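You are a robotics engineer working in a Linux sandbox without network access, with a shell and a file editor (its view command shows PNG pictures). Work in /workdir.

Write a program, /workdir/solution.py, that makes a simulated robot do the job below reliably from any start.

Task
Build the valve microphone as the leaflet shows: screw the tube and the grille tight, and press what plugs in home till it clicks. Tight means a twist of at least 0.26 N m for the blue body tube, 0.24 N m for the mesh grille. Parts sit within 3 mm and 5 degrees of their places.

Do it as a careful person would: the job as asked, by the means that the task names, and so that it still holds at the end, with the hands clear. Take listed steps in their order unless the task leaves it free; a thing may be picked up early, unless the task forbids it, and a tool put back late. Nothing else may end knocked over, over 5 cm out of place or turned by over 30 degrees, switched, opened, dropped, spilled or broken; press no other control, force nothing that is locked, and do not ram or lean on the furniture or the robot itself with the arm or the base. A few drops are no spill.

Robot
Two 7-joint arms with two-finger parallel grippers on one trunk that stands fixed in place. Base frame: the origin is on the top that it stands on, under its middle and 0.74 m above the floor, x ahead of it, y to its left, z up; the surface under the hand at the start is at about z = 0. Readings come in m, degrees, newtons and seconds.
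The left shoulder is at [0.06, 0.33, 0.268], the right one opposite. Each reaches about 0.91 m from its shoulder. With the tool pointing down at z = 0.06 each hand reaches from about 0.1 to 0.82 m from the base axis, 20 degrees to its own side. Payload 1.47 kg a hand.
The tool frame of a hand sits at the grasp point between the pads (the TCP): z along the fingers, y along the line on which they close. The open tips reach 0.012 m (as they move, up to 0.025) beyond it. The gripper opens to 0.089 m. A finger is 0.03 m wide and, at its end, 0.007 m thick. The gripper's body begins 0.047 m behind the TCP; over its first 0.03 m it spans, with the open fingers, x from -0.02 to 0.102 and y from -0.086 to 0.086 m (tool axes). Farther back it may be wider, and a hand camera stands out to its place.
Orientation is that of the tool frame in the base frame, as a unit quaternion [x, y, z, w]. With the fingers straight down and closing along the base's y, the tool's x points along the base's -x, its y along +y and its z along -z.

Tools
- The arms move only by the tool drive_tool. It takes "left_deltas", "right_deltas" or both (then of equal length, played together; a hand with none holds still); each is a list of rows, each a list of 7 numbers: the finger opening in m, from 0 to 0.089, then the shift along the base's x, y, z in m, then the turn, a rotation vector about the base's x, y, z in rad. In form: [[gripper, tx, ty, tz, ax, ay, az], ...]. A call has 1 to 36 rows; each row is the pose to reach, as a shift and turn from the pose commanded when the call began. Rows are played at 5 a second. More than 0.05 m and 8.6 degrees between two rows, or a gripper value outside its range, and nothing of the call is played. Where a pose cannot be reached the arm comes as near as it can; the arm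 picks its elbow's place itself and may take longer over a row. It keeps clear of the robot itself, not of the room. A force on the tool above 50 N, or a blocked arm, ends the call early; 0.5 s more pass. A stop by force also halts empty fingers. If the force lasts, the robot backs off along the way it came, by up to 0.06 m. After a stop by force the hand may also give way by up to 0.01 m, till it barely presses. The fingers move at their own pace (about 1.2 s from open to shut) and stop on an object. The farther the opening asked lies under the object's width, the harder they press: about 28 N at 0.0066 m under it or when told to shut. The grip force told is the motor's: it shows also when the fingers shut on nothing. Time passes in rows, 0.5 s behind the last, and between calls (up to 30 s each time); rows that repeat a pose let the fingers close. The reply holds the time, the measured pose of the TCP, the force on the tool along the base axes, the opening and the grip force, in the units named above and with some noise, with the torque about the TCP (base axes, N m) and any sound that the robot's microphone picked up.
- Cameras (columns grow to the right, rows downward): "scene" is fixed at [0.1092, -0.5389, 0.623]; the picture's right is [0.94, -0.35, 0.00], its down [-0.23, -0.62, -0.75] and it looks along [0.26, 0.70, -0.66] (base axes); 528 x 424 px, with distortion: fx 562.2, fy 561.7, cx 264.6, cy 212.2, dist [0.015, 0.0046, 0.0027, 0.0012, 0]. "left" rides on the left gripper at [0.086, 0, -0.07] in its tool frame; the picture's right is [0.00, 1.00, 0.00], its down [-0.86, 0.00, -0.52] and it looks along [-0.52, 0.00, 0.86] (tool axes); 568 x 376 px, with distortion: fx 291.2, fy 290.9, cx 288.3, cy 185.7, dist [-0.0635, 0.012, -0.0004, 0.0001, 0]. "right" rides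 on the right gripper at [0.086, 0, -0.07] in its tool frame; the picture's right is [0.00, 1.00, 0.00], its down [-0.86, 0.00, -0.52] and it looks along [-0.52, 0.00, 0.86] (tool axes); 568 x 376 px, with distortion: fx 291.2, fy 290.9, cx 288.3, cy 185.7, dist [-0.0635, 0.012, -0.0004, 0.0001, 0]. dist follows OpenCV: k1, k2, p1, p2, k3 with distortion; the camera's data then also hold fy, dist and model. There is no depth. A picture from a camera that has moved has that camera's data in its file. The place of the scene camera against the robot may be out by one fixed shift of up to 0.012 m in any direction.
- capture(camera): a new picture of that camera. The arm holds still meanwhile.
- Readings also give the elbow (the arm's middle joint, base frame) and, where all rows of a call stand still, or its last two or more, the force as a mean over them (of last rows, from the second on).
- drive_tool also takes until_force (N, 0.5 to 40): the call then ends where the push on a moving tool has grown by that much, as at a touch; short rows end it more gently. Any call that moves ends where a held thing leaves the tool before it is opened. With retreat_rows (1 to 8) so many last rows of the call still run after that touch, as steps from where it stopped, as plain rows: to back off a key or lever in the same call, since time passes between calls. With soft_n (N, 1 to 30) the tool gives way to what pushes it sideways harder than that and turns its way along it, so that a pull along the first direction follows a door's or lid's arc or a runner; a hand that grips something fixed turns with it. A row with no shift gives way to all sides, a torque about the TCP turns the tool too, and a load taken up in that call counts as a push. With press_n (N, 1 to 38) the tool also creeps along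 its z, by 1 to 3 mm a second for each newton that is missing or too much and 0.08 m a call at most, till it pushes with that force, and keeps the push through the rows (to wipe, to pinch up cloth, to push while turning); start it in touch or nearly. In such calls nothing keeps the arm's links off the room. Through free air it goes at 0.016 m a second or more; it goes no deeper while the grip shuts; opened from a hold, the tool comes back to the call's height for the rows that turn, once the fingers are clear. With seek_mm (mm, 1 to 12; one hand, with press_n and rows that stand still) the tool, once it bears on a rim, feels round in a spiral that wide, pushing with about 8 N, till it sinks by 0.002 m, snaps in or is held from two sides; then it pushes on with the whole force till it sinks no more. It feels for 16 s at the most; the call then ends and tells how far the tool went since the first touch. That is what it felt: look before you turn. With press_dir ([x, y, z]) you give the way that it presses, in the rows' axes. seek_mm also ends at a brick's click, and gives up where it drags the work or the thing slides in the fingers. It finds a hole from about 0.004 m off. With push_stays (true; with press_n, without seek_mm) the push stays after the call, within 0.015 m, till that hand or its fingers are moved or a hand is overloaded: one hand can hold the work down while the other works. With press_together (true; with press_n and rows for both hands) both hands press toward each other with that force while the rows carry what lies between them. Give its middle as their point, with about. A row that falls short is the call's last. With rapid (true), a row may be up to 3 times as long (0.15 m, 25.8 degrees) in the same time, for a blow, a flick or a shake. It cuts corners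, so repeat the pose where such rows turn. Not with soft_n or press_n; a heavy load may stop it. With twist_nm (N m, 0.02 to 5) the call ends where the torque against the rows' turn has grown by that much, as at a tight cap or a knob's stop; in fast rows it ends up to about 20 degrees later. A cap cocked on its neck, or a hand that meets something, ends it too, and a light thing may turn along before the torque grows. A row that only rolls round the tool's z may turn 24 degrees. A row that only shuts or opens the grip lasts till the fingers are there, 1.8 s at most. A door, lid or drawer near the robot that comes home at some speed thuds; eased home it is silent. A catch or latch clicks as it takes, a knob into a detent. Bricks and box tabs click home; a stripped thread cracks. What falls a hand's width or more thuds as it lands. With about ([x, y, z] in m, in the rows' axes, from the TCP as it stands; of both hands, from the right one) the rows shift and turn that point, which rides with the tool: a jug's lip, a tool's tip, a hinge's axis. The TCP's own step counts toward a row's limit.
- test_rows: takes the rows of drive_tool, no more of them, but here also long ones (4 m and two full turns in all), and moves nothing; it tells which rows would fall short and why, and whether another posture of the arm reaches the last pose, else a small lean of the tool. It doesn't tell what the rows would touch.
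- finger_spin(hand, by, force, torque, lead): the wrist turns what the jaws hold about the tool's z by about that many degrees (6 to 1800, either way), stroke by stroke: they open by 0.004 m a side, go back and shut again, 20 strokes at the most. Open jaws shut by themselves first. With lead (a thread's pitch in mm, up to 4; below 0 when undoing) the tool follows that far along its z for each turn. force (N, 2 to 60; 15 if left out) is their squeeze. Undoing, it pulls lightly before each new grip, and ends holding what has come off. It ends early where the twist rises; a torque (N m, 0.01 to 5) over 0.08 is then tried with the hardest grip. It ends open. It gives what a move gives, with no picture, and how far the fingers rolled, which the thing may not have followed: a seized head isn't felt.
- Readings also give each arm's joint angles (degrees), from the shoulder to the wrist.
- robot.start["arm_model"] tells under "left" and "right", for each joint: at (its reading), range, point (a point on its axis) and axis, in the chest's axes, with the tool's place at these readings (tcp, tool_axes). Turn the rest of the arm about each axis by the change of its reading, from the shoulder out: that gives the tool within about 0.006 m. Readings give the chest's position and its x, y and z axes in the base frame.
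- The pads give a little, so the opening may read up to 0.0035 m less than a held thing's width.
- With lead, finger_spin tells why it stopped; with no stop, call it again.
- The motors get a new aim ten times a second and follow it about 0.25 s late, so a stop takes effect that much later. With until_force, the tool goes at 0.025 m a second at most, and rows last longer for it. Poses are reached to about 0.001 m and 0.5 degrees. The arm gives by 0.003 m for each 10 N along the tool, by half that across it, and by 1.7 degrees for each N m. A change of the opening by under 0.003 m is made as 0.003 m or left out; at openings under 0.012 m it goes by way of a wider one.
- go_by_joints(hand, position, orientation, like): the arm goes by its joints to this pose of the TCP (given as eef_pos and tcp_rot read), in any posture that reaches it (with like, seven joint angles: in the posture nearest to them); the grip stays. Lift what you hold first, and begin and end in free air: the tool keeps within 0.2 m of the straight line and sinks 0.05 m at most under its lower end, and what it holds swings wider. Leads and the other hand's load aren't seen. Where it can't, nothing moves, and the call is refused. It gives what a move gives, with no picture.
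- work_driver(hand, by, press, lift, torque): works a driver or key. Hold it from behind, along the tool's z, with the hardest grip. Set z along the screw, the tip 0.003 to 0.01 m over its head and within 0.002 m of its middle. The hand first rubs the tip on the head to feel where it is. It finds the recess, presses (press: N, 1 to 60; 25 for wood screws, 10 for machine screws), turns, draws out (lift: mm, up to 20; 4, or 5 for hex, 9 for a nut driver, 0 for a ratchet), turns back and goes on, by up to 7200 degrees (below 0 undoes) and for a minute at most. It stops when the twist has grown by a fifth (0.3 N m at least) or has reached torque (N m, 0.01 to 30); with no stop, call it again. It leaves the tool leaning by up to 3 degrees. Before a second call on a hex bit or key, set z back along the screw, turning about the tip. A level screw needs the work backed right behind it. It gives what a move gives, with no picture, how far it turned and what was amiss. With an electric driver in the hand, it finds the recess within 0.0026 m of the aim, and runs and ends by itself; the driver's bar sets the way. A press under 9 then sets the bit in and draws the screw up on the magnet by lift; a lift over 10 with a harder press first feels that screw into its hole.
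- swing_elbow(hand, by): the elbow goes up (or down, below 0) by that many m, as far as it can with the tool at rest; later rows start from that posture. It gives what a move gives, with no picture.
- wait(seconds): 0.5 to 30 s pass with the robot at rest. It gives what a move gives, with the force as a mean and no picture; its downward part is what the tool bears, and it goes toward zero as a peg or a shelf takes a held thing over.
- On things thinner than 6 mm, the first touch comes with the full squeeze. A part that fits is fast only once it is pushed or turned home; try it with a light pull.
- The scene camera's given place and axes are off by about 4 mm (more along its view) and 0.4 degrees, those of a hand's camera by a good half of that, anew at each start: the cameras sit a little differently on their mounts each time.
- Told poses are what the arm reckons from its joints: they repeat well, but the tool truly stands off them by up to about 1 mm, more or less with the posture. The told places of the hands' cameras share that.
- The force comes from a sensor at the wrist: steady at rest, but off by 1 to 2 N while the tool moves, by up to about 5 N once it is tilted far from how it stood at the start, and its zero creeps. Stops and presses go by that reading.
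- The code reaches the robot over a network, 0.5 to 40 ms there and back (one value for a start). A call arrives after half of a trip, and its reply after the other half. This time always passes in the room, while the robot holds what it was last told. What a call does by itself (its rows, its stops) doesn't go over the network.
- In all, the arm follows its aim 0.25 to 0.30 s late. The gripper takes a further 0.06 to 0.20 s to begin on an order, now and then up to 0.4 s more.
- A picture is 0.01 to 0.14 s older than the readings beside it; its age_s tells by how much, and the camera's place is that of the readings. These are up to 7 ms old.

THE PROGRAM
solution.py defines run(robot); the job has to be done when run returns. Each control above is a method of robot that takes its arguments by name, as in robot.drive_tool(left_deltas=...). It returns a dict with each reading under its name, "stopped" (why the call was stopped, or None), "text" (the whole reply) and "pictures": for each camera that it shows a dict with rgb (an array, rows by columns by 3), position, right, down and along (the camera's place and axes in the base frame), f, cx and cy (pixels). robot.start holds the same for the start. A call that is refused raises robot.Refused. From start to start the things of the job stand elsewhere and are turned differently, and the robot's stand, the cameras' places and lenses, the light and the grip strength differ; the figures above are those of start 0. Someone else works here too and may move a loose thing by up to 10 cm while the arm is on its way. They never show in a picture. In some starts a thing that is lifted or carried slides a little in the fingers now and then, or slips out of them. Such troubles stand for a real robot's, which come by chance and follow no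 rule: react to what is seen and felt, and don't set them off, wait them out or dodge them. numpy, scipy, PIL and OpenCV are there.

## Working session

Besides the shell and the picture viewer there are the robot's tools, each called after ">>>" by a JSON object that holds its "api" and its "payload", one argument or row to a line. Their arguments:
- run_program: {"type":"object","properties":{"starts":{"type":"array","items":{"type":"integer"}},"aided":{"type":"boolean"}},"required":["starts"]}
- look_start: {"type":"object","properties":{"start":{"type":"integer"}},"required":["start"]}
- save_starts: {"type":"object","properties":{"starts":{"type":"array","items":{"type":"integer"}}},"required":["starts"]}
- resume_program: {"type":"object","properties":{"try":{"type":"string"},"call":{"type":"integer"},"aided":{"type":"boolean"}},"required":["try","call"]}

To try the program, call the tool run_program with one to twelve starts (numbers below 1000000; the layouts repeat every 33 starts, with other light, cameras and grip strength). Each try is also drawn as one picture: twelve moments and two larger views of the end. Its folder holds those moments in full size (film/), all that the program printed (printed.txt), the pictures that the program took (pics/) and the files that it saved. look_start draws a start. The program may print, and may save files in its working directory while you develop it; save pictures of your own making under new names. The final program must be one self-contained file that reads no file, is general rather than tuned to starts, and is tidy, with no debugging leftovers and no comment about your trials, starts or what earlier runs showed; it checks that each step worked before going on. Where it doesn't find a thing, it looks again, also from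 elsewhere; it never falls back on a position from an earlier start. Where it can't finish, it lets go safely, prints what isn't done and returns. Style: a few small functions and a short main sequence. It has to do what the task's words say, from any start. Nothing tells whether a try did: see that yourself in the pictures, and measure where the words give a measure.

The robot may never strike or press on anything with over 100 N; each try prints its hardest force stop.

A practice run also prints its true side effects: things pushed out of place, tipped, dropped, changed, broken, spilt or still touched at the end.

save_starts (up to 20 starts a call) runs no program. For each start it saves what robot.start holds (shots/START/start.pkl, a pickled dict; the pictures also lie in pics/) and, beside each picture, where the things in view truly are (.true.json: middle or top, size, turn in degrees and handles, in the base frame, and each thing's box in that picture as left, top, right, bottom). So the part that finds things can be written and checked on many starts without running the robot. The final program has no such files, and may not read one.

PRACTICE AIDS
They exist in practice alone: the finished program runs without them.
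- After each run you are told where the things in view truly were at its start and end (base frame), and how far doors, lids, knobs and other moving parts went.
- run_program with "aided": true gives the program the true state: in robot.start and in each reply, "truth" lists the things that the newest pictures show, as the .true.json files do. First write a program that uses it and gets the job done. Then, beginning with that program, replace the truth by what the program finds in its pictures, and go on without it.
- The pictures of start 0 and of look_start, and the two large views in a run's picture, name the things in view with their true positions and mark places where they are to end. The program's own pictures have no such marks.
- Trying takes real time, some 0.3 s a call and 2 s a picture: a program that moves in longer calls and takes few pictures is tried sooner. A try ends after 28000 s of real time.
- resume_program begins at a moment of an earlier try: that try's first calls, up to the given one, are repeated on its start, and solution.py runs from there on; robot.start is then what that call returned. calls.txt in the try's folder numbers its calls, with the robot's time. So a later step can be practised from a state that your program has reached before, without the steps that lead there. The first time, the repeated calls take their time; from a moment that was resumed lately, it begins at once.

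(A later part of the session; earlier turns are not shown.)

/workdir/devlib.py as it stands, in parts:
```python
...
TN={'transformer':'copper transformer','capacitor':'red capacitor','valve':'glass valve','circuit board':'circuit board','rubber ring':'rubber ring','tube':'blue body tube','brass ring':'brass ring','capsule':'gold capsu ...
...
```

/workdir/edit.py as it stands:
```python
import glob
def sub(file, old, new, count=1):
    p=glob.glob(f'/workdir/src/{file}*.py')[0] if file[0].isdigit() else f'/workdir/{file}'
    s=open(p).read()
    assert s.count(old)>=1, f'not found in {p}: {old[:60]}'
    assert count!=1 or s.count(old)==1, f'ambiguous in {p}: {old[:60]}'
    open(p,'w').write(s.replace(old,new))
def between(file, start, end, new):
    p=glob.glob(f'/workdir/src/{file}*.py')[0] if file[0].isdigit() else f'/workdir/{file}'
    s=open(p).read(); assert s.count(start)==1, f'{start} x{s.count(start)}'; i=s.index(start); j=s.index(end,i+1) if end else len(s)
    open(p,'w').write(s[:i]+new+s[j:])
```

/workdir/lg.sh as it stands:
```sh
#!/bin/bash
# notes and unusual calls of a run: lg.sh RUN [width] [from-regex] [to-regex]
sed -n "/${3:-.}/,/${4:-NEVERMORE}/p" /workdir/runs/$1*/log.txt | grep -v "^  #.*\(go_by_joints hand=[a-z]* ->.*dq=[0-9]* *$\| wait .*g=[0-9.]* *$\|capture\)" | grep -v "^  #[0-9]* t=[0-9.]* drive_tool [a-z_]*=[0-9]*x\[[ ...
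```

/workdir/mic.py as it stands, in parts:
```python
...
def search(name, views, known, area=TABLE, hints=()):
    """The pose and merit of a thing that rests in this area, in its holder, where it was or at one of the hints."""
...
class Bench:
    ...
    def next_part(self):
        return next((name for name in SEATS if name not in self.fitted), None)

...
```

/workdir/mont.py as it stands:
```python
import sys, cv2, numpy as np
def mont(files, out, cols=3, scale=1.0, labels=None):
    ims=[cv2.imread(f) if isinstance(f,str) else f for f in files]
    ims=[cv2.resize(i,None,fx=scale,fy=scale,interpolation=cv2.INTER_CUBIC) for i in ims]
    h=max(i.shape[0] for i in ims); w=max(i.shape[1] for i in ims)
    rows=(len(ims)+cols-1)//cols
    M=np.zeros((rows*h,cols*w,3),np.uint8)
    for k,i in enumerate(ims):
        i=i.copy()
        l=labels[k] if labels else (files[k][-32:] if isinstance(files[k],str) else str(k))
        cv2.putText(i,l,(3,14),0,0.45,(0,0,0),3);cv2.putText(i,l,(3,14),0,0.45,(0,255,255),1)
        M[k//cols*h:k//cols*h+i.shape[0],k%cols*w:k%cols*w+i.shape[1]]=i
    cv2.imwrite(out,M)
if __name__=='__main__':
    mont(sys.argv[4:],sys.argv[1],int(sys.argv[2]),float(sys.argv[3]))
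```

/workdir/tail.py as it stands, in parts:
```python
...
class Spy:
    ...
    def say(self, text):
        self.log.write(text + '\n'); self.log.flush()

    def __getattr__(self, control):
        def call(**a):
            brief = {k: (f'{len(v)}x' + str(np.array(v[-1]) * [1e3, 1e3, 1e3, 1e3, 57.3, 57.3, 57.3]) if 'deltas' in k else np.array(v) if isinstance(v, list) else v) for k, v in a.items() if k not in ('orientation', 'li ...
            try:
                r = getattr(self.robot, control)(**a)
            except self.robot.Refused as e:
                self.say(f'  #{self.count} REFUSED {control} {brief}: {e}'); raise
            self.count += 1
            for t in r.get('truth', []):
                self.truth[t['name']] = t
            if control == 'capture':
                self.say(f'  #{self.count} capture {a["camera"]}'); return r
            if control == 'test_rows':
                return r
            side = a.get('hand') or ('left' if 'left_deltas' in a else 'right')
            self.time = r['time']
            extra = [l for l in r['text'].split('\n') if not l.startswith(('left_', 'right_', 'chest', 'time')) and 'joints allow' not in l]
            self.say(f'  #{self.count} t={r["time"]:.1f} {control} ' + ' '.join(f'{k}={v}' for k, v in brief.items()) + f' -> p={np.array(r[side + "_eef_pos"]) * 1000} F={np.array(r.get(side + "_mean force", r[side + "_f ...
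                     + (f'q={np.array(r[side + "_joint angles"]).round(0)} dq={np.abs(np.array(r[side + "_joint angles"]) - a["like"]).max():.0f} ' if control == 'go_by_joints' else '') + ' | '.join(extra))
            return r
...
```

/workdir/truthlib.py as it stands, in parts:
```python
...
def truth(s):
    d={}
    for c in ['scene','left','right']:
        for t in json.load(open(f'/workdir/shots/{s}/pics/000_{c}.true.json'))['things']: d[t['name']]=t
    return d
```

>>> {"api": "run_program", "payload": {
  "starts": [5,17,6,3],
  "aided": true
}}

```text
start 5: the program ran to its end; ended at 755 s after 402 calls; force stops 1, the hardest at 52 N; side effects: none; picture: runs/018_start5/film.png
truly, at the start (base frame, m): microphone base middle [0.263, 0.0, 0.042], turned 121.0 degrees; rubber ring middle [0.314, 0.293, 0.013], turned -123.0 degrees; brass ring middle [0.2, -0.18, 0.013], turned -90.0 degrees; copper transformer middle [0.349, 0.22, 0.016], turned 44.0 degrees; red capacitor middle [0.332, 0.173, 0.014], turned 166.0 degrees; glass valve middle [0.218, 0.314, 0.017], turned -165.0 degrees; circuit board middle [0.265, 0.176, 0.013], turned -26.0 degrees; blue body tube middle [0.32, -0.18, 0.057], turned -90.0 degrees; gold capsule middle [0.273, -0.345, 0.015], turned -15.0 degrees; mesh grille middle [0.22, -0.412, 0.03], turned -107.0 degrees; metal post middle [0.32, -0.247, 0.072], turned -90.0 degrees; pop screen middle [0.32, -0.33, 0.062], turned -90.0 degrees; microphone leaflet middle [0.495, -0.02, 0.133], turned -86.0 degrees; purple parts board middle [0.26, -0.255, 0.017], turned -90.0 degrees; beige parts board middle [0.26, 0.235, 0.011], turned -90.0 degrees; cassette case middle [0.613, -0.354, 0.026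], turned -93.0 degrees
truly, at the end (base frame, m): microphone base middle [0.183, -0.009, 0.042], turned 122.0 degrees; rubber ring middle [0.314, 0.293, 0.013], turned -123.0 degrees; brass ring middle [0.2, -0.18, 0.013], turned -90.0 degrees; copper transformer middle [0.349, 0.22, 0.016], turned 44.0 degrees; red capacitor middle [0.332, 0.173, 0.014], turned 166.0 degrees; glass valve middle [0.218, 0.314, 0.017], turned -165.0 degrees; circuit board middle [0.187, 0.418, 0.004], turned -60.0 degrees; blue body tube middle [0.32, -0.18, 0.057], turned -90.0 degrees; gold capsule middle [0.273, -0.345, 0.015], turned -15.0 degrees; mesh grille middle [0.457, -0.504, 0.027], turned 158.0 degrees; metal post middle [0.32, -0.247, 0.072], turned -90.0 degrees; pop screen middle [0.32, -0.33, 0.062], turned -90.0 degrees; beige parts board middle [0.26, 0.235, 0.011], turned -90.0 degrees; yellow sock middle [0.303, 0.64, 0.021], its own corners (two of the hem, then the upper outer ends) [[0.236, 0.616, 0.005], [0.321, 0.605, 0.026], [0.316, 0.654, 0.006], [0.331, 0.699, 0.009]], the middle of its top edge [0.275, 0.672, 0.03], 32% lying open; stage towel middle [0.06, 0.705, 0.027], its own corners [[0.036, 0.769, 0.007], [0.193, 0.728, 0.015], [0.176, 0.596, 0.007], [-0.04, 0.615, 0.06]], 35% lying open; grey basket middle [0.175, 0.722, 0.035], turned -90.0 degrees
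circuit board: the left arm did not get where it should
circuit board: the right arm was stopped on its way
circuit board: the left arm did not get where it should
circuit board: the left arm found no way
circuit board: the left arm did not get where it should
circuit board: the left arm found no way
Traceback (most recent call last):
  File "solution.py", line 1695, in run
    persist(bench, name)
    ~~~~~~~^^^^^^^^^^^^^
  File "solution.py", line 1582, in persist
    raise Trouble(f"gave up on the {name}")
<run_path>.Trouble: gave up on the circuit board

start 17: the program ran to its end; ended at 916 s after 517 calls; force stops 0; side effects: none; picture: runs/018_start17/film.png
truly, at the start (base frame, m): microphone base middle [0.292, -0.052, 0.042], turned -88.0 degrees; rubber ring middle [0.213, 0.087, 0.01], turned -75.0 degrees; brass ring middle [0.332, -0.177, 0.012], turned 82.0 degrees; copper transformer middle [0.311, 0.164, 0.016], turned -92.0 degrees; red capacitor middle [0.415, 0.032, 0.006], turned 130.0 degrees; glass valve middle [0.266, 0.341, 0.008], turned 178.0 degrees; circuit board middle [0.306, 0.255, 0.013], turned 49.0 degrees; blue body tube middle [0.42, -0.048, 0.026], turned 65.0 degrees; gold capsule middle [0.307, -0.385, 0.015], turned 23.0 degrees; mesh grille middle [0.25, -0.385, 0.042], turned -90.0 degrees; metal post middle [0.37, -0.297, 0.072], turned -90.0 degrees; pop screen middle [0.37, -0.38, 0.062], turned -90.0 degrees; microphone leaflet middle [0.596, -0.041, 0.133], turned -90.0 degrees; beige parts board middle [0.31, 0.185, 0.011], turned -90.0 degrees; purple parts board middle [0.31, -0.305, 0.017], turned -90.0 degrees; teal t-shirt middle [0.614, 0.432, 0.048], its own corners (two of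 the hem, then the upper outer ends) [[0.52, 0.424, 0.008], [0.625, 0.451, 0.006], [0.533, 0.303, 0.016], [0.545, 0.492, 0.005]], the middle of its top edge [0.724, 0.4, 0.009], 12% lying open
truly, at the end (base frame, m): microphone base middle [0.292, -0.052, 0.042], turned -88.0 degrees; rubber ring middle [0.119, 0.084, 0.004], turned -84.0 degrees; brass ring middle [0.332, -0.177, 0.012], turned 82.0 degrees; copper transformer middle [0.311, 0.164, 0.016], turned -92.0 degrees; red capacitor middle [0.415, 0.032, 0.006], turned 130.0 degrees; glass valve middle [0.266, 0.341, 0.008], turned 178.0 degrees; circuit board middle [0.292, -0.052, 0.125], turned -87.0 degrees; blue body tube middle [0.42, -0.048, 0.026], turned 65.0 degrees; gold capsule middle [0.307, -0.385, 0.015], turned 23.0 degrees; mesh grille middle [0.25, -0.385, 0.042], turned -90.0 degrees; metal post middle [0.37, -0.297, 0.072], turned -90.0 degrees; pop screen middle [0.37, -0.38, 0.062], turned -90.0 degrees; beige parts board middle [0.31, 0.185, 0.011], turned -90.0 degrees; microphone leaflet middle [0.596, -0.041, 0.133], turned -90.0 degrees; purple parts board middle [0.31, -0.305, 0.017], turned -90.0 degrees
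rubber ring: the rubber ring slipped from the fingers
rubber ring: the rubber ring or the base doesn't show where it should
rubber ring: the rubber ring or the base doesn't show where it should
rubber ring: the rubber ring or the base doesn't show where it should
rubber ring: the rubber ring or the base doesn't show where it should
rubber ring: the rubber ring or the base doesn't show where it should
Traceback (most recent call last):
  File "solution.py", line 1695, in run
    persist(bench, name)
    ~~~~~~~^^^^^^^^^^^^^
  File "solution.py", line 1582, in persist
    raise Trouble(f"gave up on the {name}")
<run_path>.Trouble: gave up on the rubber ring

start 6: the program ran to its end; ended at 1888 s after 1118 calls; force stops 1, the hardest at 50 N; side effects: none; picture: runs/018_start6/film.png
truly, at the start (base frame, m): microphone base middle [0.295, -0.05, 0.042], turned -90.0 degrees; rubber ring middle [0.403, 0.232, 0.013], turned -143.0 degrees; brass ring middle [0.25, -0.23, 0.013], turned -90.0 degrees; copper transformer middle [0.346, 0.069, 0.007], turned 162.0 degrees; red capacitor middle [0.271, 0.278, 0.014], turned -177.0 degrees; glass valve middle [0.25, 0.245, 0.037], turned -90.0 degrees; circuit board middle [0.257, 0.085, 0.013], turned -122.0 degrees; blue body tube middle [0.329, -0.15, 0.029], turned 138.0 degrees; gold capsule middle [0.313, -0.332, 0.015], turned 78.0 degrees; mesh grille middle [0.348, -0.468, 0.033], turned -121.0 degrees; metal post middle [0.37, -0.297, 0.072], turned -90.0 degrees; pop screen middle [0.37, -0.38, 0.062], turned -91.0 degrees; purple parts board middle [0.31, -0.305, 0.017], turned -90.0 degrees; microphone leaflet middle [0.594, -0.048, 0.133], turned -95.0 degrees; beige parts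 board middle [0.31, 0.185, 0.011], turned -90.0 degrees; cassette case middle [0.663, -0.404, 0.026], turned -93.0 degrees
truly, at the end (base frame, m): microphone base middle [0.295, -0.05, 0.042], turned -91.0 degrees; rubber ring middle [0.407, 0.234, 0.013], turned -142.0 degrees; brass ring middle [0.296, -0.05, 0.152], turned 101.0 degrees; copper transformer middle [0.346, 0.069, 0.007], turned 162.0 degrees; red capacitor middle [0.271, 0.278, 0.014], turned -178.0 degrees; glass valve middle [0.25, 0.245, 0.037], turned -90.0 degrees; circuit board middle [0.295, -0.05, 0.125], turned -92.0 degrees; blue body tube middle [0.295, -0.05, 0.117], turned 0.0 degrees; gold capsule middle [0.359, -0.32, 0.015], turned 72.0 degrees; mesh grille middle [0.348, -0.468, 0.033], turned -121.0 degrees; metal post middle [0.418, -0.291, 0.072], turned -96.0 degrees; pop screen middle [0.41, -0.374, 0.062], turned -96.0 degrees; purple parts board middle [0.358, -0.293, 0.017], turned -96.0 degrees; cassette case middle [0.663, -0.404, 0.026], turned -93.0 degrees; yellow sock middle [0.354, 0.742, 0.026], its own corners (two of the hem, then the upper outer ends) [[0.314, 0.697, 0.005], [0.361, 0.782, 0.015], [0.342, 0.805, 0.006], [0.399, 0.784, 0.01]], the middle of its top edge [0.378, 0.708, 0.023], 28% lying open; cassette case middle [0.665, -0.4, 0.009], turned -84.0 degrees
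circuit board: the left arm found no way
circuit board: the right arm found no way
circuit board: the right arm found no way
rubber ring: the right arm found no way
rubber ring: the rubber ring or the base doesn't show where it should
capsule: the capsule is not where it was
capsule: the right arm was stopped on its way
capsule: the right arm did not get where it should
capsule: the capsule is not where it was
capsule: the right arm did not get where it should
capsule: the capsule is not where it was
Traceback (most recent call last):
  File "solution.py", line 1695, in run
    persist(bench, name)
    ~~~~~~~^^^^^^^^^^^^^
  File "solution.py", line 1582, in persist
    raise Trouble(f"gave up on the {name}")
<run_path>.Trouble: gave up on the capsule

start 3: the program ran to its end; ended at 644 s after 325 calls; force stops 6, the hardest at 74 N; side effects: tee basket is still touched; picture: runs/018_start3/film.png
truly, at the start (base frame, m): microphone base middle [0.224, -0.049, 0.042], turned -34.0 degrees; rubber ring middle [0.328, 0.199, 0.013], turned -90.0 degrees; brass ring middle [0.254, -0.203, 0.013], turned -90.0 degrees; copper transformer middle [0.457, 0.247, 0.007], turned 158.0 degrees; red capacitor middle [0.234, 0.107, 0.014], turned -113.0 degrees; glass valve middle [0.261, 0.341, 0.008], turned -98.0 degrees; circuit board middle [0.424, 0.14, 0.009], turned 176.0 degrees; blue body tube middle [0.393, -0.061, 0.026], turned -130.0 degrees; gold capsule middle [0.272, -0.336, 0.015], turned 123.0 degrees; mesh grille middle [0.271, -0.496, 0.027], turned -102.0 degrees; metal post middle [0.37, -0.297, 0.072], turned -90.0 degrees; pop screen middle [0.37, -0.38, 0.062], turned -90.0 degrees; microphone leaflet middle [0.596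, 0.016, 0.133], turned -88.0 degrees; beige parts board middle [0.31, 0.185, 0.011], turned -90.0 degrees; purple parts board middle [0.31, -0.305, 0.017], turned -90.0 degrees
truly, at the end (base frame, m): microphone base middle [0.224, -0.049, 0.042], turned -34.0 degrees; rubber ring middle [0.328, 0.199, 0.013], turned -90.0 degrees; brass ring middle [0.254, -0.203, 0.013], turned -90.0 degrees; copper transformer middle [0.457, 0.247, 0.007], turned 158.0 degrees; red capacitor middle [0.234, 0.107, 0.014], turned -113.0 degrees; glass valve middle [0.261, 0.341, 0.008], turned -98.0 degrees; circuit board middle [0.424, 0.14, 0.009], turned 176.0 degrees; blue body tube middle [0.393, -0.061, 0.026], turned -130.0 degrees; gold capsule middle [0.272, -0.336, 0.015], turned 123.0 degrees; mesh grille middle [0.271, -0.496, 0.027], turned -102.0 degrees; metal post middle [0.37, -0.297, 0.072], turned -90.0 degrees; pop screen middle [0.37, -0.38, 0.062], turned -90.0 degrees; beige parts board middle [0.31, 0.185, 0.011], turned -90.0 degrees; microphone leaflet middle [0.596, 0.016, 0.133], turned -88.0 degrees; teal t-shirt middle [0.642, 0.453, 0.039], its own corners (two of the hem, then the upper outer ends) [[0.518, 0.427, 0.008], [0.634, 0.471, 0.006], [0.588, 0.287, 0.016], [0.554, 0.528, 0.005]], the middle of its top edge [0.74, 0.419, 0.008], 14% lying open; cream basket middle [0.623, 0.565, 0.04], turned -88.0 degrees
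circuit board: the left arm was stopped on its way
circuit board: the left arm was stopped on its way
circuit board: the left arm was stopped on its way
circuit board: the left arm was stopped on its way
circuit board: the left arm was stopped on its way
circuit board: the left arm was stopped on its way
Traceback (most recent call last):
  File "solution.py", line 1695, in run
    persist(bench, name)
    ~~~~~~~^^^^^^^^^^^^^
  File "solution.py", line 1582, in persist
    raise Trouble(f"gave up on the {name}")
<run_path>.Trouble: gave up on the circuit board
```

```bash
cd /workdir && ./lg.sh 018_start3 210 | grep -v "^found\|^route" | head -24; echo; ./lg.sh 018_start5 210 | grep -v "^found\|^route" | head -44
```

```text
== CHECKPOINT 0 circuit board cpu=0
vantage left 1.40 [ 0.07 -0.04  0.18]
looked for circuit board 0.81 c=[423.4 139.8   8.6] tilt=87.4 TRUE [424. 140.   9.] tilt=88 yaw=176.0
  #58 t=115.4 go_by_joints hand=left -> p=[423.  236.3  70. ] F=[-6.8  2.3  1.4] M=[ 0.16 -0.09  0.52] w=78.3 g=0.0 q=[ -12.   28.   -1.  122.   47.   83. -124.] dq=6 stops so far: 1, the hardest at 63 N | stop
TROUBLE the left arm was stopped on its way
  #59 t=116.9 go_by_joints hand=left -> p=[376.8 241.2 259.2] F=[ 0.2 -0.5  0.1] M=[ 0.03 -0.01 -0.07] w=73.5 g=0.0 q=[ -17.    9.    1.  120.   43.  112. -120.] dq=2 stops so far: 1, the hardest at 63 N
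  #60 t=119.8 go_by_joints hand=left -> p=[342.6 650.4 372.1] F=[-0.3 -0.2  0. ] M=[ 0.02 -0.05  0.01] w=73.5 g=0.0 q=[-47.  -8.  -5. 101.   6.  89. -48.] dq=5 stops so far: 1, the hardest at 63 N
  #61 t=121.5 go_by_joints hand=left -> p=[335.5 722.  330.7] F=[-0.1 -0.1  0. ] M=[ 0.02 -0.02  0.  ] w=73.5 g=0.0 q=[-49.  -0.  -6. 100.   0.  80.   0.] dq=6 stops so far: 1, the hardest at 63 N
  #62 t=123.8 go_by_joints hand=right -> p=[ 366.3 -590.9  280.8] F=[-0.2 -0.4  0.5] M=[ 0.07 -0.02 -0.02] w=88.8 g=0.0 q=[-11.  -2. -26. 109.  -5.  88.  81.] dq=1 stops so far: 1, the hardest at 63 N
  #63 t=126.2 go_by_joints hand=right -> p=[ 346.8 -480.   255. ] F=[ 0.2 -0.2  0.3] M=[ 0.04  0.02 -0.02] w=88.8 g=0.1 q=[-18.  -5.  -2. 118. -10.  97. 162.] dq=5 stops so far: 1, the hardest at 63 N
  #64 t=126.9 go_by_joints hand=right -> p=[ 346.9 -480.   255.1] F=[ 0.1  0.2 -0.1] M=[-0.02  0.03  0.01] w=88.8 g=0.0 q=[-18.  -5.  -2. 118. -10.  97. 162.] dq=3 stops so far: 1, the hardest at 63 N
  #65 t=128.0 wait seconds=0.5 -> p=[ 346.8 -480.1  255.1] F=[0.09 0.07 0.07] M=[ 0.03  0.   -0.01] w=88.8 g=0.2 stops so far: 1, the hardest at 63 N
  #67 t=128.9 go_by_joints hand=right -> p=[ 346.6 -481.2  255. ] F=[ 0.  -0.2  0.2] M=[ 0.04  0.01 -0.02] w=88.8 g=0.1 q=[-18.  -5.  -2. 117. -10.  97. 162.] dq=1 stops so far: 1, the hardest at 63 N
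  #68 t=131.2 go_by_joints hand=right -> p=[ 357.9 -433.4  263.9] F=[-0.1 -0.1  0. ] M=[ 0.03  0.   -0.01] w=88.8 g=0.1 q=[ -3.  -8. -10. 119.  -9.  97.  80.] dq=5 stops so far: 1, the hardest at 63 N
  #69 t=133.5 go_by_joints hand=right -> p=[ 361.6 -385.4  268.5] F=[ 0.   0.2 -0.1] M=[-0.01  0.02  0.01] w=88.8 g=0.0 q=[ 21. -11. -25. 120.  -8.  98.  -1.] dq=3 stops so far: 1, the hardest at 63 N
  #70 t=135.8 go_by_joints hand=right -> p=[ 357.8 -337.4  265.1] F=[ 0.  -0.4  0. ] M=[ 0.06  0.03 -0.03] w=88.8 g=0.0 q=[ 44. -14. -40. 121.  -7.  98. -82.] dq=2 stops so far: 1, the hardest at 63 N
  #71 t=138.2 go_by_joints hand=right -> p=[ 346.7 -290.   254.8] F=[ 0.1 -0.2  0.2] M=[ 0.02  0.01 -0.01] w=88.8 g=0.1 q=[  65.  -16.  -54.  122.   -5.   99. -164.] dq=3 stops so far: 1, the hardest at 63 N
  #72 t=139.4 go_by_joints hand=right -> p=[ 346.4 -290.2  254.8] F=[0.  0.  0.3] M=[ 0.01 -0.01  0.01] w=88.8 g=0.0 q=[  42.  -11.  -34.  122.   -1.   98. -170.] dq=1 stops so far: 1, the hardest at 63 N
  #73 t=140.4 wait seconds=0.5 -> p=[ 346.4 -290.3  254.9] F=[-0.04  0.07  0.24] M=[0.   0.01 0.02] w=88.8 g=0.1 stops so far: 1, the hardest at 63 N
  #75 t=141.8 go_by_joints hand=right -> p=[ 346.5 -290.5  254.5] F=[-0.2  0.   0. ] M=[0.02 0.   0.  ] w=88.8 g=0.1 q=[  66.  -17.  -55.  122.   -6.   99. -163.] dq=2 stops so far: 1, the hardest at 63 N
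  #76 t=143.1 go_by_joints hand=right -> p=[ 357.  -199.6  273.6] F=[ 0.1 -0.1  0.3] M=[ 0.03  0.01 -0.01] w=88.8 g=0.1 q=[  47.   -8.  -27.  116.    4.   98. -158.] dq=1 stops so far: 1, the hardest at 63 N
  #77 t=144.3 go_by_joints hand=right -> p=[346.6 -99.3 254.7] F=[-0.1  0.   0. ] M=[0.02 0.   0.  ] w=88.8 g=0.0 q=[  50.    2.  -22.  111.   15.   96. -154.] dq=22 stops so far: 1, the hardest at 63 N
  #78 t=145.4 wait seconds=0.5 -> p=[346.5 -99.7 254.8] F=[ 0.08 -0.03  0.3 ] M=[ 0.01 -0.01 -0.01] w=88.8 g=0.1 stops so far: 1, the hardest at 63 N
  #80 t=147.1 go_by_joints hand=right -> p=[ 442.4 -230.8  267.2] F=[-0.2 -0.1  0.2] M=[ 0.02 -0.02 -0.02] w=88.8 g=0.0 q=[  39.    1.  -31.  108.   12.   92. -115.] dq=15 stops so far: 1, the hardest at 63 N

== CHECKPOINT 0 circuit board cpu=0
vantage left 1.47 [ 0.   -0.13  0.15]
looked for circuit board 0.79 c=[266.  176.8  12.9] tilt=86.1 TRUE [265. 176.  13.] tilt=86 yaw=-26.0
seen circuit board 0.77 0.81 2 c=[266.1 176.3  13.4] tilt=85.9 c=[266.2 176.2  13.2] tilt=85.8 TRUE [265. 176.  13.] tilt=86 yaw=-26.0
  #55 t=109.7 left_deltas=2x[ 34.    13.04  30.67 -36.88  -0.9   -1.61   0.11] -> p=[231.7  90.3  82. ] F=[ 0.7  2.2 -0.6] M=[-0.17  0.01 -0.01] w=34.4 g=0.1 stops so far: 1, the hardest at 52 N | stopped in ro
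TROUBLE the left arm did not get where it should
  #56 t=110.8 go_by_joints hand=left -> p=[231.8  89.8 170. ] F=[-0.2  0.1  0.8] M=[-0.08 -0.02 -0.01] w=34.4 g=0.1 q=[ 53. -15.  19. 143. -21.  72. -37.] dq=1 stops so far: 1, the hardest at 52 N
  #57 t=112.2 go_by_joints hand=left -> p=[359.9 161.6 205.1] F=[-0.8  0.6  0.7] M=[-0.15 -0.12 -0.03] w=34.4 g=0.2 q=[ 25. -12.  15. 132. -15.  74. -28.] dq=0 stops so far: 1, the hardest at 52 N
  #58 t=114.3 go_by_joints hand=left -> p=[451.3 313.7 243.9] F=[-0.4  0.2  0.5] M=[-0.06 -0.07  0.02] w=34.4 g=0.0 q=[  0.  -8.   8. 122. -10.  76. -19.] dq=2 stops so far: 1, the hardest at 52 N
  #59 t=115.7 go_by_joints hand=left -> p=[452.9 521.7 286. ] F=[0.3 0.  0.8] M=[0.   0.03 0.01] w=34.4 g=0.1 q=[-15.  -4.  -8. 111.  -6.  78.  -8.] dq=13 stops so far: 1, the hardest at 52 N
  #60 t=118.0 go_by_joints hand=left -> p=[336.2 722.3 331.7] F=[ 0.  -0.3  0.5] M=[0.05 0.   0.  ] w=34.4 g=0.0 q=[-31.   0. -24. 100.  -0.  80.   0.] dq=24 stops so far: 1, the hardest at 52 N
  #61 t=120.4 go_by_joints hand=right -> p=[ 366.  -590.8  281.4] F=[ 0.  -0.2  0.3] M=[ 0.05 -0.02  0.  ] w=88.8 g=0.1 q=[ -8.  -3. -30. 109.  -5.  88.  81.] dq=2 stops so far: 1, the hardest at 52 N
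  #62 t=122.8 go_by_joints hand=right -> p=[ 346.3 -479.7  254.7] F=[-0.2 -0.2  0.3] M=[ 0.04 -0.05  0.  ] w=88.8 g=0.1 q=[-16.  -5.  -4. 118. -10.  97. 162.] dq=7 stops so far: 1, the hardest at 52 N
  #63 t=123.5 go_by_joints hand=right -> p=[ 346.3 -479.9  254.7] F=[-0.4 -0.5  0.1] M=[ 0.08 -0.06 -0.02] w=88.8 g=0.1 q=[-16.  -5.  -4. 118. -10.  97. 162.] dq=6 stops so far: 1, the hardest at 52 N
  #64 t=124.6 wait seconds=0.5 -> p=[ 346.3 -479.9  254.7] F=[-0.3  -0.48  0.1 ] M=[ 0.06 -0.05 -0.01] w=88.8 g=0.0 stops so far: 1, the hardest at 52 N
  #66 t=125.5 go_by_joints hand=right -> p=[ 346.3 -479.9  254.7] F=[-0.2 -0.6  0.2] M=[ 0.09 -0.05 -0.03] w=88.8 g=0.1 q=[-16.  -5.  -4. 118. -10.  97. 162.] dq=2 stops so far: 1, the hardest at 52 N
  #67 t=127.9 go_by_joints hand=right -> p=[ 357.5 -432.9  264. ] F=[ 0.2 -0.5  0.2] M=[ 0.07  0.03 -0.01] w=88.8 g=0.1 q=[  1.  -8. -13. 119.  -9.  97.  80.] dq=3 stops so far: 1, the hardest at 52 N
  #68 t=130.2 go_by_joints hand=right -> p=[ 361.6 -385.   267.8] F=[-0.2 -0.4  0.1] M=[ 0.07 -0.03  0.  ] w=88.8 g=0.1 q=[ 22. -11. -27. 120.  -8.  98.  -1.] dq=3 stops so far: 1, the hardest at 52 N
  #69 t=132.6 go_by_joints hand=right -> p=[ 357.8 -336.7  265.4] F=[-0.1 -0.7 -0.5] M=[ 0.11  0.   -0.02] w=88.8 g=0.1 q=[ 43. -14. -40. 121.  -6.  98. -82.] dq=4 stops so far: 1, the hardest at 52 N
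  #70 t=134.9 go_by_joints hand=right -> p=[ 346.7 -289.8  254.5] F=[-0.3 -0.5 -0.1] M=[ 0.09 -0.02 -0.01] w=88.8 g=0.1 q=[  65.  -17.  -54.  122.   -5.   99. -164.] dq=3 stops so far: 1, the hardest at 52 N
  #71 t=136.2 go_by_joints hand=right -> p=[ 346.5 -290.   254.6] F=[-0.2 -0.5  0.3] M=[ 0.08 -0.05 -0.01] w=88.8 g=0.0 q=[  42.  -11.  -34.  122.   -1.   98. -170.] dq=1 stops so far: 1, the hardest at 52 N
  #72 t=137.2 wait seconds=0.5 -> p=[ 346.5 -290.1  254.8] F=[-0.31 -0.46  0.38] M=[ 0.12 -0.06 -0.03] w=88.8 g=0.0 stops so far: 1, the hardest at 52 N
  #74 t=138.6 go_by_joints hand=right -> p=[ 346.5 -290.2  254.7] F=[-0.3 -0.4  0.1] M=[ 0.08 -0.04  0.  ] w=88.8 g=0.1 q=[  66.  -17.  -55.  122.   -6.   99. -163.] dq=1 stops so far: 1, the hardest at 52 N
  #75 t=139.9 go_by_joints hand=right -> p=[ 356.8 -199.3  273.5] F=[ 0.2 -0.5 -0.1] M=[0.09 0.04 0.  ] w=88.8 g=0.0 q=[  47.   -8.  -27.  116.    4.   97. -158.] dq=1 stops so far: 1, the hardest at 52 N
  #76 t=141.2 go_by_joints hand=right -> p=[346.5 -99.3 255.1] F=[-0.1 -0.3  0.2] M=[ 0.05 -0.04 -0.01] w=88.8 g=0.0 q=[  51.    2.  -22.  110.   15.   96. -154.] dq=22 stops so far: 1, the hardest at 52 N
  #77 t=142.2 wait seconds=0.5 -> p=[ 346.6 -100.1  254.9] F=[-0.16 -0.67 -0.06] M=[ 0.08  0.03 -0.02] w=88.8 g=0.0 stops so far: 1, the hardest at 52 N
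  #79 t=144.0 go_by_joints hand=right -> p=[ 441.8 -229.7  266.9] F=[-0.1 -0.4  0.4] M=[ 0.06 -0.04 -0.03] w=88.8 g=0.1 q=[  39.    1.  -31.  108.   12.   92. -116.] dq=15 stops so far: 1, the hardest at 52 N
  #80 t=146.3 go_by_joints hand=right -> p=[ 478.  -394.3  283.2] F=[ 0.  -0.2  0.4] M=[ 0.03 -0.01 -0.02] w=88.8 g=0.0 q=[ 27.   1. -40. 105.   8.  88. -77.] dq=29 stops so far: 1, the hardest at 52 N
  #81 t=148.3 go_by_joints hand=right -> p=[ 442.4 -569.2  304.3] F=[0.1 0.  0.1] M=[0.02 0.02 0.  ] w=88.8 g=0.0 q=[ 15.   0. -49. 103.   4.  84. -38.] dq=44 stops so far: 1, the hardest at 52 N
  #82 t=150.4 go_by_joints hand=right -> p=[ 334.7 -722.2  330.5] F=[ 0.  -0.1 -0.1] M=[0.01 0.02 0.  ] w=88.8 g=0.1 q=[  3.  -0. -58. 100.   0.  80.   0.] dq=59 stops so far: 1, the hardest at 52 N
  #83 t=153.6 go_by_joints hand=left -> p=[366.5 591.  282.7] F=[-0.1 -0.3  0.5] M=[ 0.05 -0.03  0.  ] w=34.4 g=0.1 q=[-23.  -2. -15. 109.  -5.  88.  81.] dq=4 stops so far: 1, the hardest at 52 N
  #84 t=155.9 go_by_joints hand=left -> p=[346.6 480.5 254.8] F=[0.5 0.4 0.6] M=[-0.05  0.    0.06] w=34.4 g=0.0 q=[-16.  -5.  -4. 117. -10.  97. 162.] dq=7 stops so far: 1, the hardest at 52 N
  #85 t=156.7 go_by_joints hand=left -> p=[346.4 480.4 254.7] F=[0.2 0.3 0.5] M=[-0.05 -0.01  0.05] w=34.4 g=0.1 q=[-16.  -5.  -4. 117. -10.  97. 162.] dq=5 stops so far: 1, the hardest at 52 N
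  #86 t=157.8 wait seconds=0.5 -> p=[ 335.2 -721.9  330.5] F=[-0.04 -0.19  0.02] M=[0.03 0.01 0.01] w=88.8 g=0.0 stops so far: 1, the hardest at 52 N
  #88 t=158.7 go_by_joints hand=left -> p=[346.4 480.4 254.7] F=[0.4 0.4 0.6] M=[-0.05  0.01  0.05] w=34.4 g=0.0 q=[-16.  -5.  -4. 117. -10.  97. 162.] dq=1 stops so far: 1, the hardest at 52 N
  #89 t=161.1 go_by_joints hand=left -> p=[357.9 433.3 264.1] F=[-0.1  0.1  0.4] M=[-0.02 -0.04  0.04] w=34.4 g=0.0 q=[  0.  -8. -12. 119.  -9.  97.  80.] dq=4 stops so far: 1, the hardest at 52 N
  #90 t=163.4 go_by_joints hand=left -> p=[361.6 386.1 267.5] F=[0.1 0.3 0.7] M=[-0.04 -0.04  0.05] w=34.4 g=0.1 q=[ 20. -10. -25. 120.  -8.  98.  -1.] dq=5 stops so far: 1, the hardest at 52 N
  #91 t=165.8 go_by_joints hand=left -> p=[358.1 337.8 264.8] F=[-0.2 -0.1  0.6] M=[ 0.02 -0.08  0.01] w=34.4 g=0.1 q=[ 43. -14. -40. 121.  -7.  98. -82.] dq=3 stops so far: 1, the hardest at 52 N
  #92 t=168.1 go_by_joints hand=left -> p=[346.2 289.5 254.6] F=[-0.2  0.3  0.6] M=[-0.04 -0.07  0.06] w=34.4 g=0.1 q=[  65.  -17.  -54.  122.   -5.   99. -164.] dq=2 stops so far: 1, the hardest at 52 N
  #93 t=169.4 go_by_joints hand=left -> p=[345.8 289.7 254.7] F=[0.3 0.3 0.4] M=[-0.04  0.01  0.05] w=34.4 g=0.1 q=[  42.  -11.  -34.  122.   -1.   98. -170.] dq=1 stops so far: 1, the hardest at 52 N
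  #94 t=170.4 wait seconds=0.5 -> p=[ 335.2 -721.9  330.5] F=[-0.05 -0.07  0.1 ] M=[0.01 0.01 0.01] w=88.8 g=0.0 stops so far: 1, the hardest at 52 N
  #96 t=171.8 go_by_joints hand=left -> p=[345.2 289.9 254.7] F=[ 0.  -0.2  0.3] M=[ 0.02 -0.02  0.02] w=34.4 g=0.0 q=[  66.  -17.  -54.  122.   -6.   99. -163.] dq=1 stops so far: 1, the hardest at 52 N
  #97 t=173.1 go_by_joints hand=left -> p=[356.9 200.2 272.3] F=[0.1 0.3 0.8] M=[-0.05 -0.04  0.04] w=34.4 g=0.1 q=[  46.   -8.  -26.  116.    4.   97. -158.] dq=1 stops so far: 1, the hardest at 52 N
  #98 t=174.4 go_by_joints hand=left -> p=[347.   99.5 254.6] F=[-0.2  0.5  0.5] M=[-0.08 -0.07  0.07] w=34.4 g=0.0 q=[  50.    2.  -22.  110.   15.   96. -154.] dq=22 stops so far: 1, the hardest at 52 N
```

```bash
cd /workdir && python - <<'E'
from edit import *
sub('tail.py',"('left_', 'right_', 'chest', 'time')","('left_', 'right_', 'chest', 'time', 'stops so far')")
sub('tail.py','''                self.truth[t['name']] = t
''','''                old, held = self.truth.get(t['name']), [TN[h.load] for h in BENCH.hands if h.load] + [TN.get(BENCH.next_part())] * any(h.load for h in BENCH.hands)
                if old and t['name'] not in held and norm(np.subtract(old['centre'], t['centre'])) > 0.005:
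                    self.say(f'MOVED {t["name"]} {np.array(old["centre"]) * 1000} -> {np.array(t["centre"]) * 1000} by #{self.count}')
                self.truth[t['name']] = t
''')
open('lg.py','w').write('''import sys,re,glob
run=sys.argv[1]; width=int(sys.argv[2]) if len(sys.argv)>2 else 200
start=sys.argv[3] if len(sys.argv)>3 else '.'; most=int(sys.argv[4]) if len(sys.argv)>4 else 40
skip=sys.argv[5] if len(sys.argv)>5 else 'found|route|choices|fitting|vantage|seat |== CH'
on=False;n=0
for l in open(glob.glob(f'/workdir/runs/{run}*/log.txt')[0]):
    l=re.sub(r'stops so far: \\d+, the hardest at \\d+ N( \\| )?','',l).rstrip()
    on=on or re.search(start,l)
    if not on or re.match(skip,l): continue
    if l.startswith('  #') and (' capture ' in l or re.search(r'(g=[\\d.]+|dq=\\d+)$',l)): continue
    l=re.sub(r'_deltas=\\d+x\\[0. 0. 0. 0. 0. 0. 0.\\]|press_dir=\\[ 0  0 -1\\] |drive_tool |; the commanded pose is now the measured one| M=\\[[^]]*\\]| t=[\\d.]+','',l)
    l=re.sub(r'\\s+',' ',l).replace('[ ','[').replace('. ',' ').replace('.]',']').replace('the force on the tool changed by as much as was asked','FORCE')
    print(l[:width]); n+=1
    if n>=most: break
''')
E
printf '#!/bin/bash\n# lg.sh RUN [width] [from-regex] [max lines] [skip-regex]\npython /workdir/lg.py "$@"\n' > lg.sh
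python - <<'E'
from devlib import *
last=None
for f in sorted(glob.glob('runs/018_start5/view*.pkl')):
    d=pickle.load(open(f,'rb')); t=d['truth'].get('microphone base')
    if t and t['centre']!=last: print(f[-8:-4],t['centre']); last=t['centre']
E
./lg.sh 018_start5 330 . 30 | grep -v "^looked\|^seen"; grep "#58 " runs/018_start3/log.txt | cut -c150-500;  grep -h "^choices\|^fitting" runs/018_start3/log.txt | head -3 | cut -c1-400
```

```text
0011 [0.263, 0.0, 0.042]
0050 [0.183, -0.009, 0.042]
 #55 left_deltas=2x[34 13.04 30.67 -36.88 -0.9 -1.61 0.11] -> p=[231.7 90.3 82 ] F=[0.7 2.2 -0.6] w=34.4 g=0.1 stopped in row 2 (left hand): the force on the tool passed its limit at 52 N (the readings are from after the stop)
TROUBLE the left arm did not get where it should
in hand circuit board 0.68 c=[259.2 165 39.6] tilt=84.0 c=[259.4 164.1 40.5] tilt=85.5 TRUE [259 165 40] tilt=87 yaw=-24.0
 #130 go_by_joints hand=right -> p=[195.1 -83.2 148.2] F=[-0.4 -0.3 0.9] w=88.8 g=0.0 q=[3 23 -4 166 -102 -69 -87] dq=6 the right forearm leant on something, up to 52 N | hardest press of base, trunk or arm so far: 48 N | stopped (right hand): the arm was blocked (forearm on something outside)
TROUBLE the right arm was stopped on its way
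 #131 right_deltas=3x[89 0 0 0 0 0 0] -> p=[195.2 -83.3 148 ] F=[-0.32 -0.36 0.73] w=88.8 g=0.0 hardest press of base, trunk or arm so far: 48 N |
 #132 right_deltas=13x[89 13.94 -54.27 21.46 0 0 0 ] until_force=8 -> p=[209 -137.6 170.2] F=[-0.2 -0.5 1.2] w=88.8 g=0.1 hardest press of base, trunk or arm so far: 48 N |
 #133 left_deltas=2x[0 0 0 3.22 0 0 0 ] until_force=8 -> p=[204.6 4.2 191.4] F=[0.3 0.2 -0.4] w=22.0 g=27.6 hardest press of base, trunk or arm so far: 48 N |
 #134 go_by_joints hand=right -> p=[209.4 -138.2 320 ] F=[-0.1 -0.3 1 ] w=88.8 g=0.2 q=[14 -15 -22 154 -123 -83 -38] dq=1 hardest press of base, trunk or arm so far: 48 N |
 #135 go_by_joints hand=right -> p=[424.5 -180.9 315.9] F=[-0.3 0 1.1] w=88.8 g=0.1 q=[4 -12 -19 144 -103 -56 -31] dq=1 hardest press of base, trunk or arm so far: 48 N |
 #136 go_by_joints hand=right -> p=[577.2 -354.8 349.4] F=[0.1 0.2 1.4] w=88.8 g=0.0 q=[-8 -10 -16 136 -82 -29 -26] dq=1 hardest press of base, trunk or arm so far: 48 N |
 #137 go_by_joints hand=right -> p=[595.6 -571.1 380.2] F=[-0.2 0.4 0.2] w=88.8 g=0.2 q=[-20 -8 -12 127 -63 -2 -18] dq=1 hardest press of base, trunk or arm so far: 48 N |
 #138 go_by_joints hand=right -> p=[506.5 -726.7 376.4] F=[-0.1 0.1 -0.1] w=88.8 g=0.1 q=[-23 -5 -16 118 -42 26 -12] dq=9 hardest press of base, trunk or arm so far: 48 N |
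 #139 go_by_joints hand=right -> p=[396.6 -770.4 345.4] F=[-0.4 -0.3 -0.5] w=88.8 g=0.0 q=[-26 -3 -20 109 -22 53 -5] dq=17 hardest press of base, trunk or arm so far: 48 N |
 #140 go_by_joints hand=right -> p=[335.4 -722.5 330.8] F=[0 0.2 -0.2] w=88.8 g=0.0 q=[-30 -0 -25 100 -0 80 0] dq=25 hardest press of base, trunk or arm so far: 48 N |
 #141 go_by_joints hand=left -> p=[204.7 4.8 219.7] F=[-0.1 -0.1 0.3] w=22.0 g=27.3 q=[35 -7 -1 139 52 84 43] dq=0 hardest press of base, trunk or arm so far: 48 N |
 #142 go_by_joints hand=left -> p=[303 217.1 201.6] F=[0.3 0.1 0.3] w=22.0 g=28.1 q=[17 -2 -17 131 26 98 21] dq=17 hardest press of base, trunk or arm so far: 48 N |
 #143 go_by_joints hand=left -> p=[240.1 449.9 220.3] F=[0.2 -0.5 0.6] w=22.0 g=28.0 q=[-28 3 -5 124 -0 111 -2] dq=5 hardest press of base, trunk or arm so far: 48 N |
 #144 go_by_joints hand=left -> p=[240 450.5 152.5] F=[0.4 0.5 0.9] w=22.0 g=28.4 q=[-28 9 -5 128 0 100 -2] dq=5 hardest press of base, trunk or arm so far: 48 N |
 #145 left_deltas=36x[0 0 0 -107.65 0 0 0 ] until_force=3 -> p=[240.4 450.2 91.1] F=[0.1 0.4 1.3] w=22.0 g=27.8 hardest press of base, trunk or arm so far: 48 N | stopped in row 22 (left hand): FORCE; the commanded pose now lies on the row's line, as far along as the tool got
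 #146 left_deltas=3x[38 0 0 0 0 0 0] -> p=[240.4 450.2 91.1] F=[-0.05 0.29 0.67] w=38.0 g=0.1 hardest press of base, trunk or arm so far: 48 N |
 #147 go_by_joints hand=left -> p=[240.8 451.4 270.2] F=[-0.6 0 0.4] w=38.0 g=0.1 q=[-31 -1 -2 119 -0 119 -2] dq=1 hardest press of base, trunk or arm so far: 48 N |
 #148 go_by_joints hand=left -> p=[307.8 572.1 267.7] F=[0.2 -0.4 0.3] w=38.0 g=0.0 q=[-36 0 -8 109 -0 100 -1] dq=7 hardest press of base, trunk or arm so far: 48 N |
 #149 go_by_joints hand=left -> p=[335.5 721.9 331.1] F=[0.4 0.1 0.5] w=38.0 g=0.0 q=[-41 0 -14 100 0 80 0] dq=14 hardest press of base, trunk or arm so far: 48 N |
 #150 go_by_joints hand=right -> p=[367.2 -590.6 283.7] F=[0 -0.2 -0.1] w=88.8 g=0.0 q=[-22 -2 -15 109 -5 88 81] dq=4 hardest press of base, trunk or arm so far: 48 N |
  83. -124.] dq=6 stops so far: 1, the hardest at 63 N | stopped (left hand): the force on the tool passed its limit at 63 N (the readings are from after the stop); the commanded pose is now the measured one
fitting ('left', {(22, 90): 0.5, (22, -90): 0.5, (22, 75): 0.5, (22, -75): 0.5, (22, 60): 0.4, (22, -60): 0.4, (22, 45): 0.3, (22, -45): 0.3, (22, 30): 0.1, (22, -30): 0.1, (11.6, 28): 0.0, (11.6, -28): 0.0, (11.6, 14): 0.0, (11.6, -14): 0.0, (11.6, 0): 0.0}) ('right', {(22, 90): 0.3, (22, -90): 0.0, (22, 75): 0.7, (22, -75): 0.0, (22, 60): 1.3, (22, -60): 0.0, (22, 45): 6.1, (22, -45): 0.0, (22, 
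choices circuit board ('left', np.float64(58.65), 2.67, (22, -30))
choices circuit board ('left', np.float64(59.74), 2.67, (22, -30))
```

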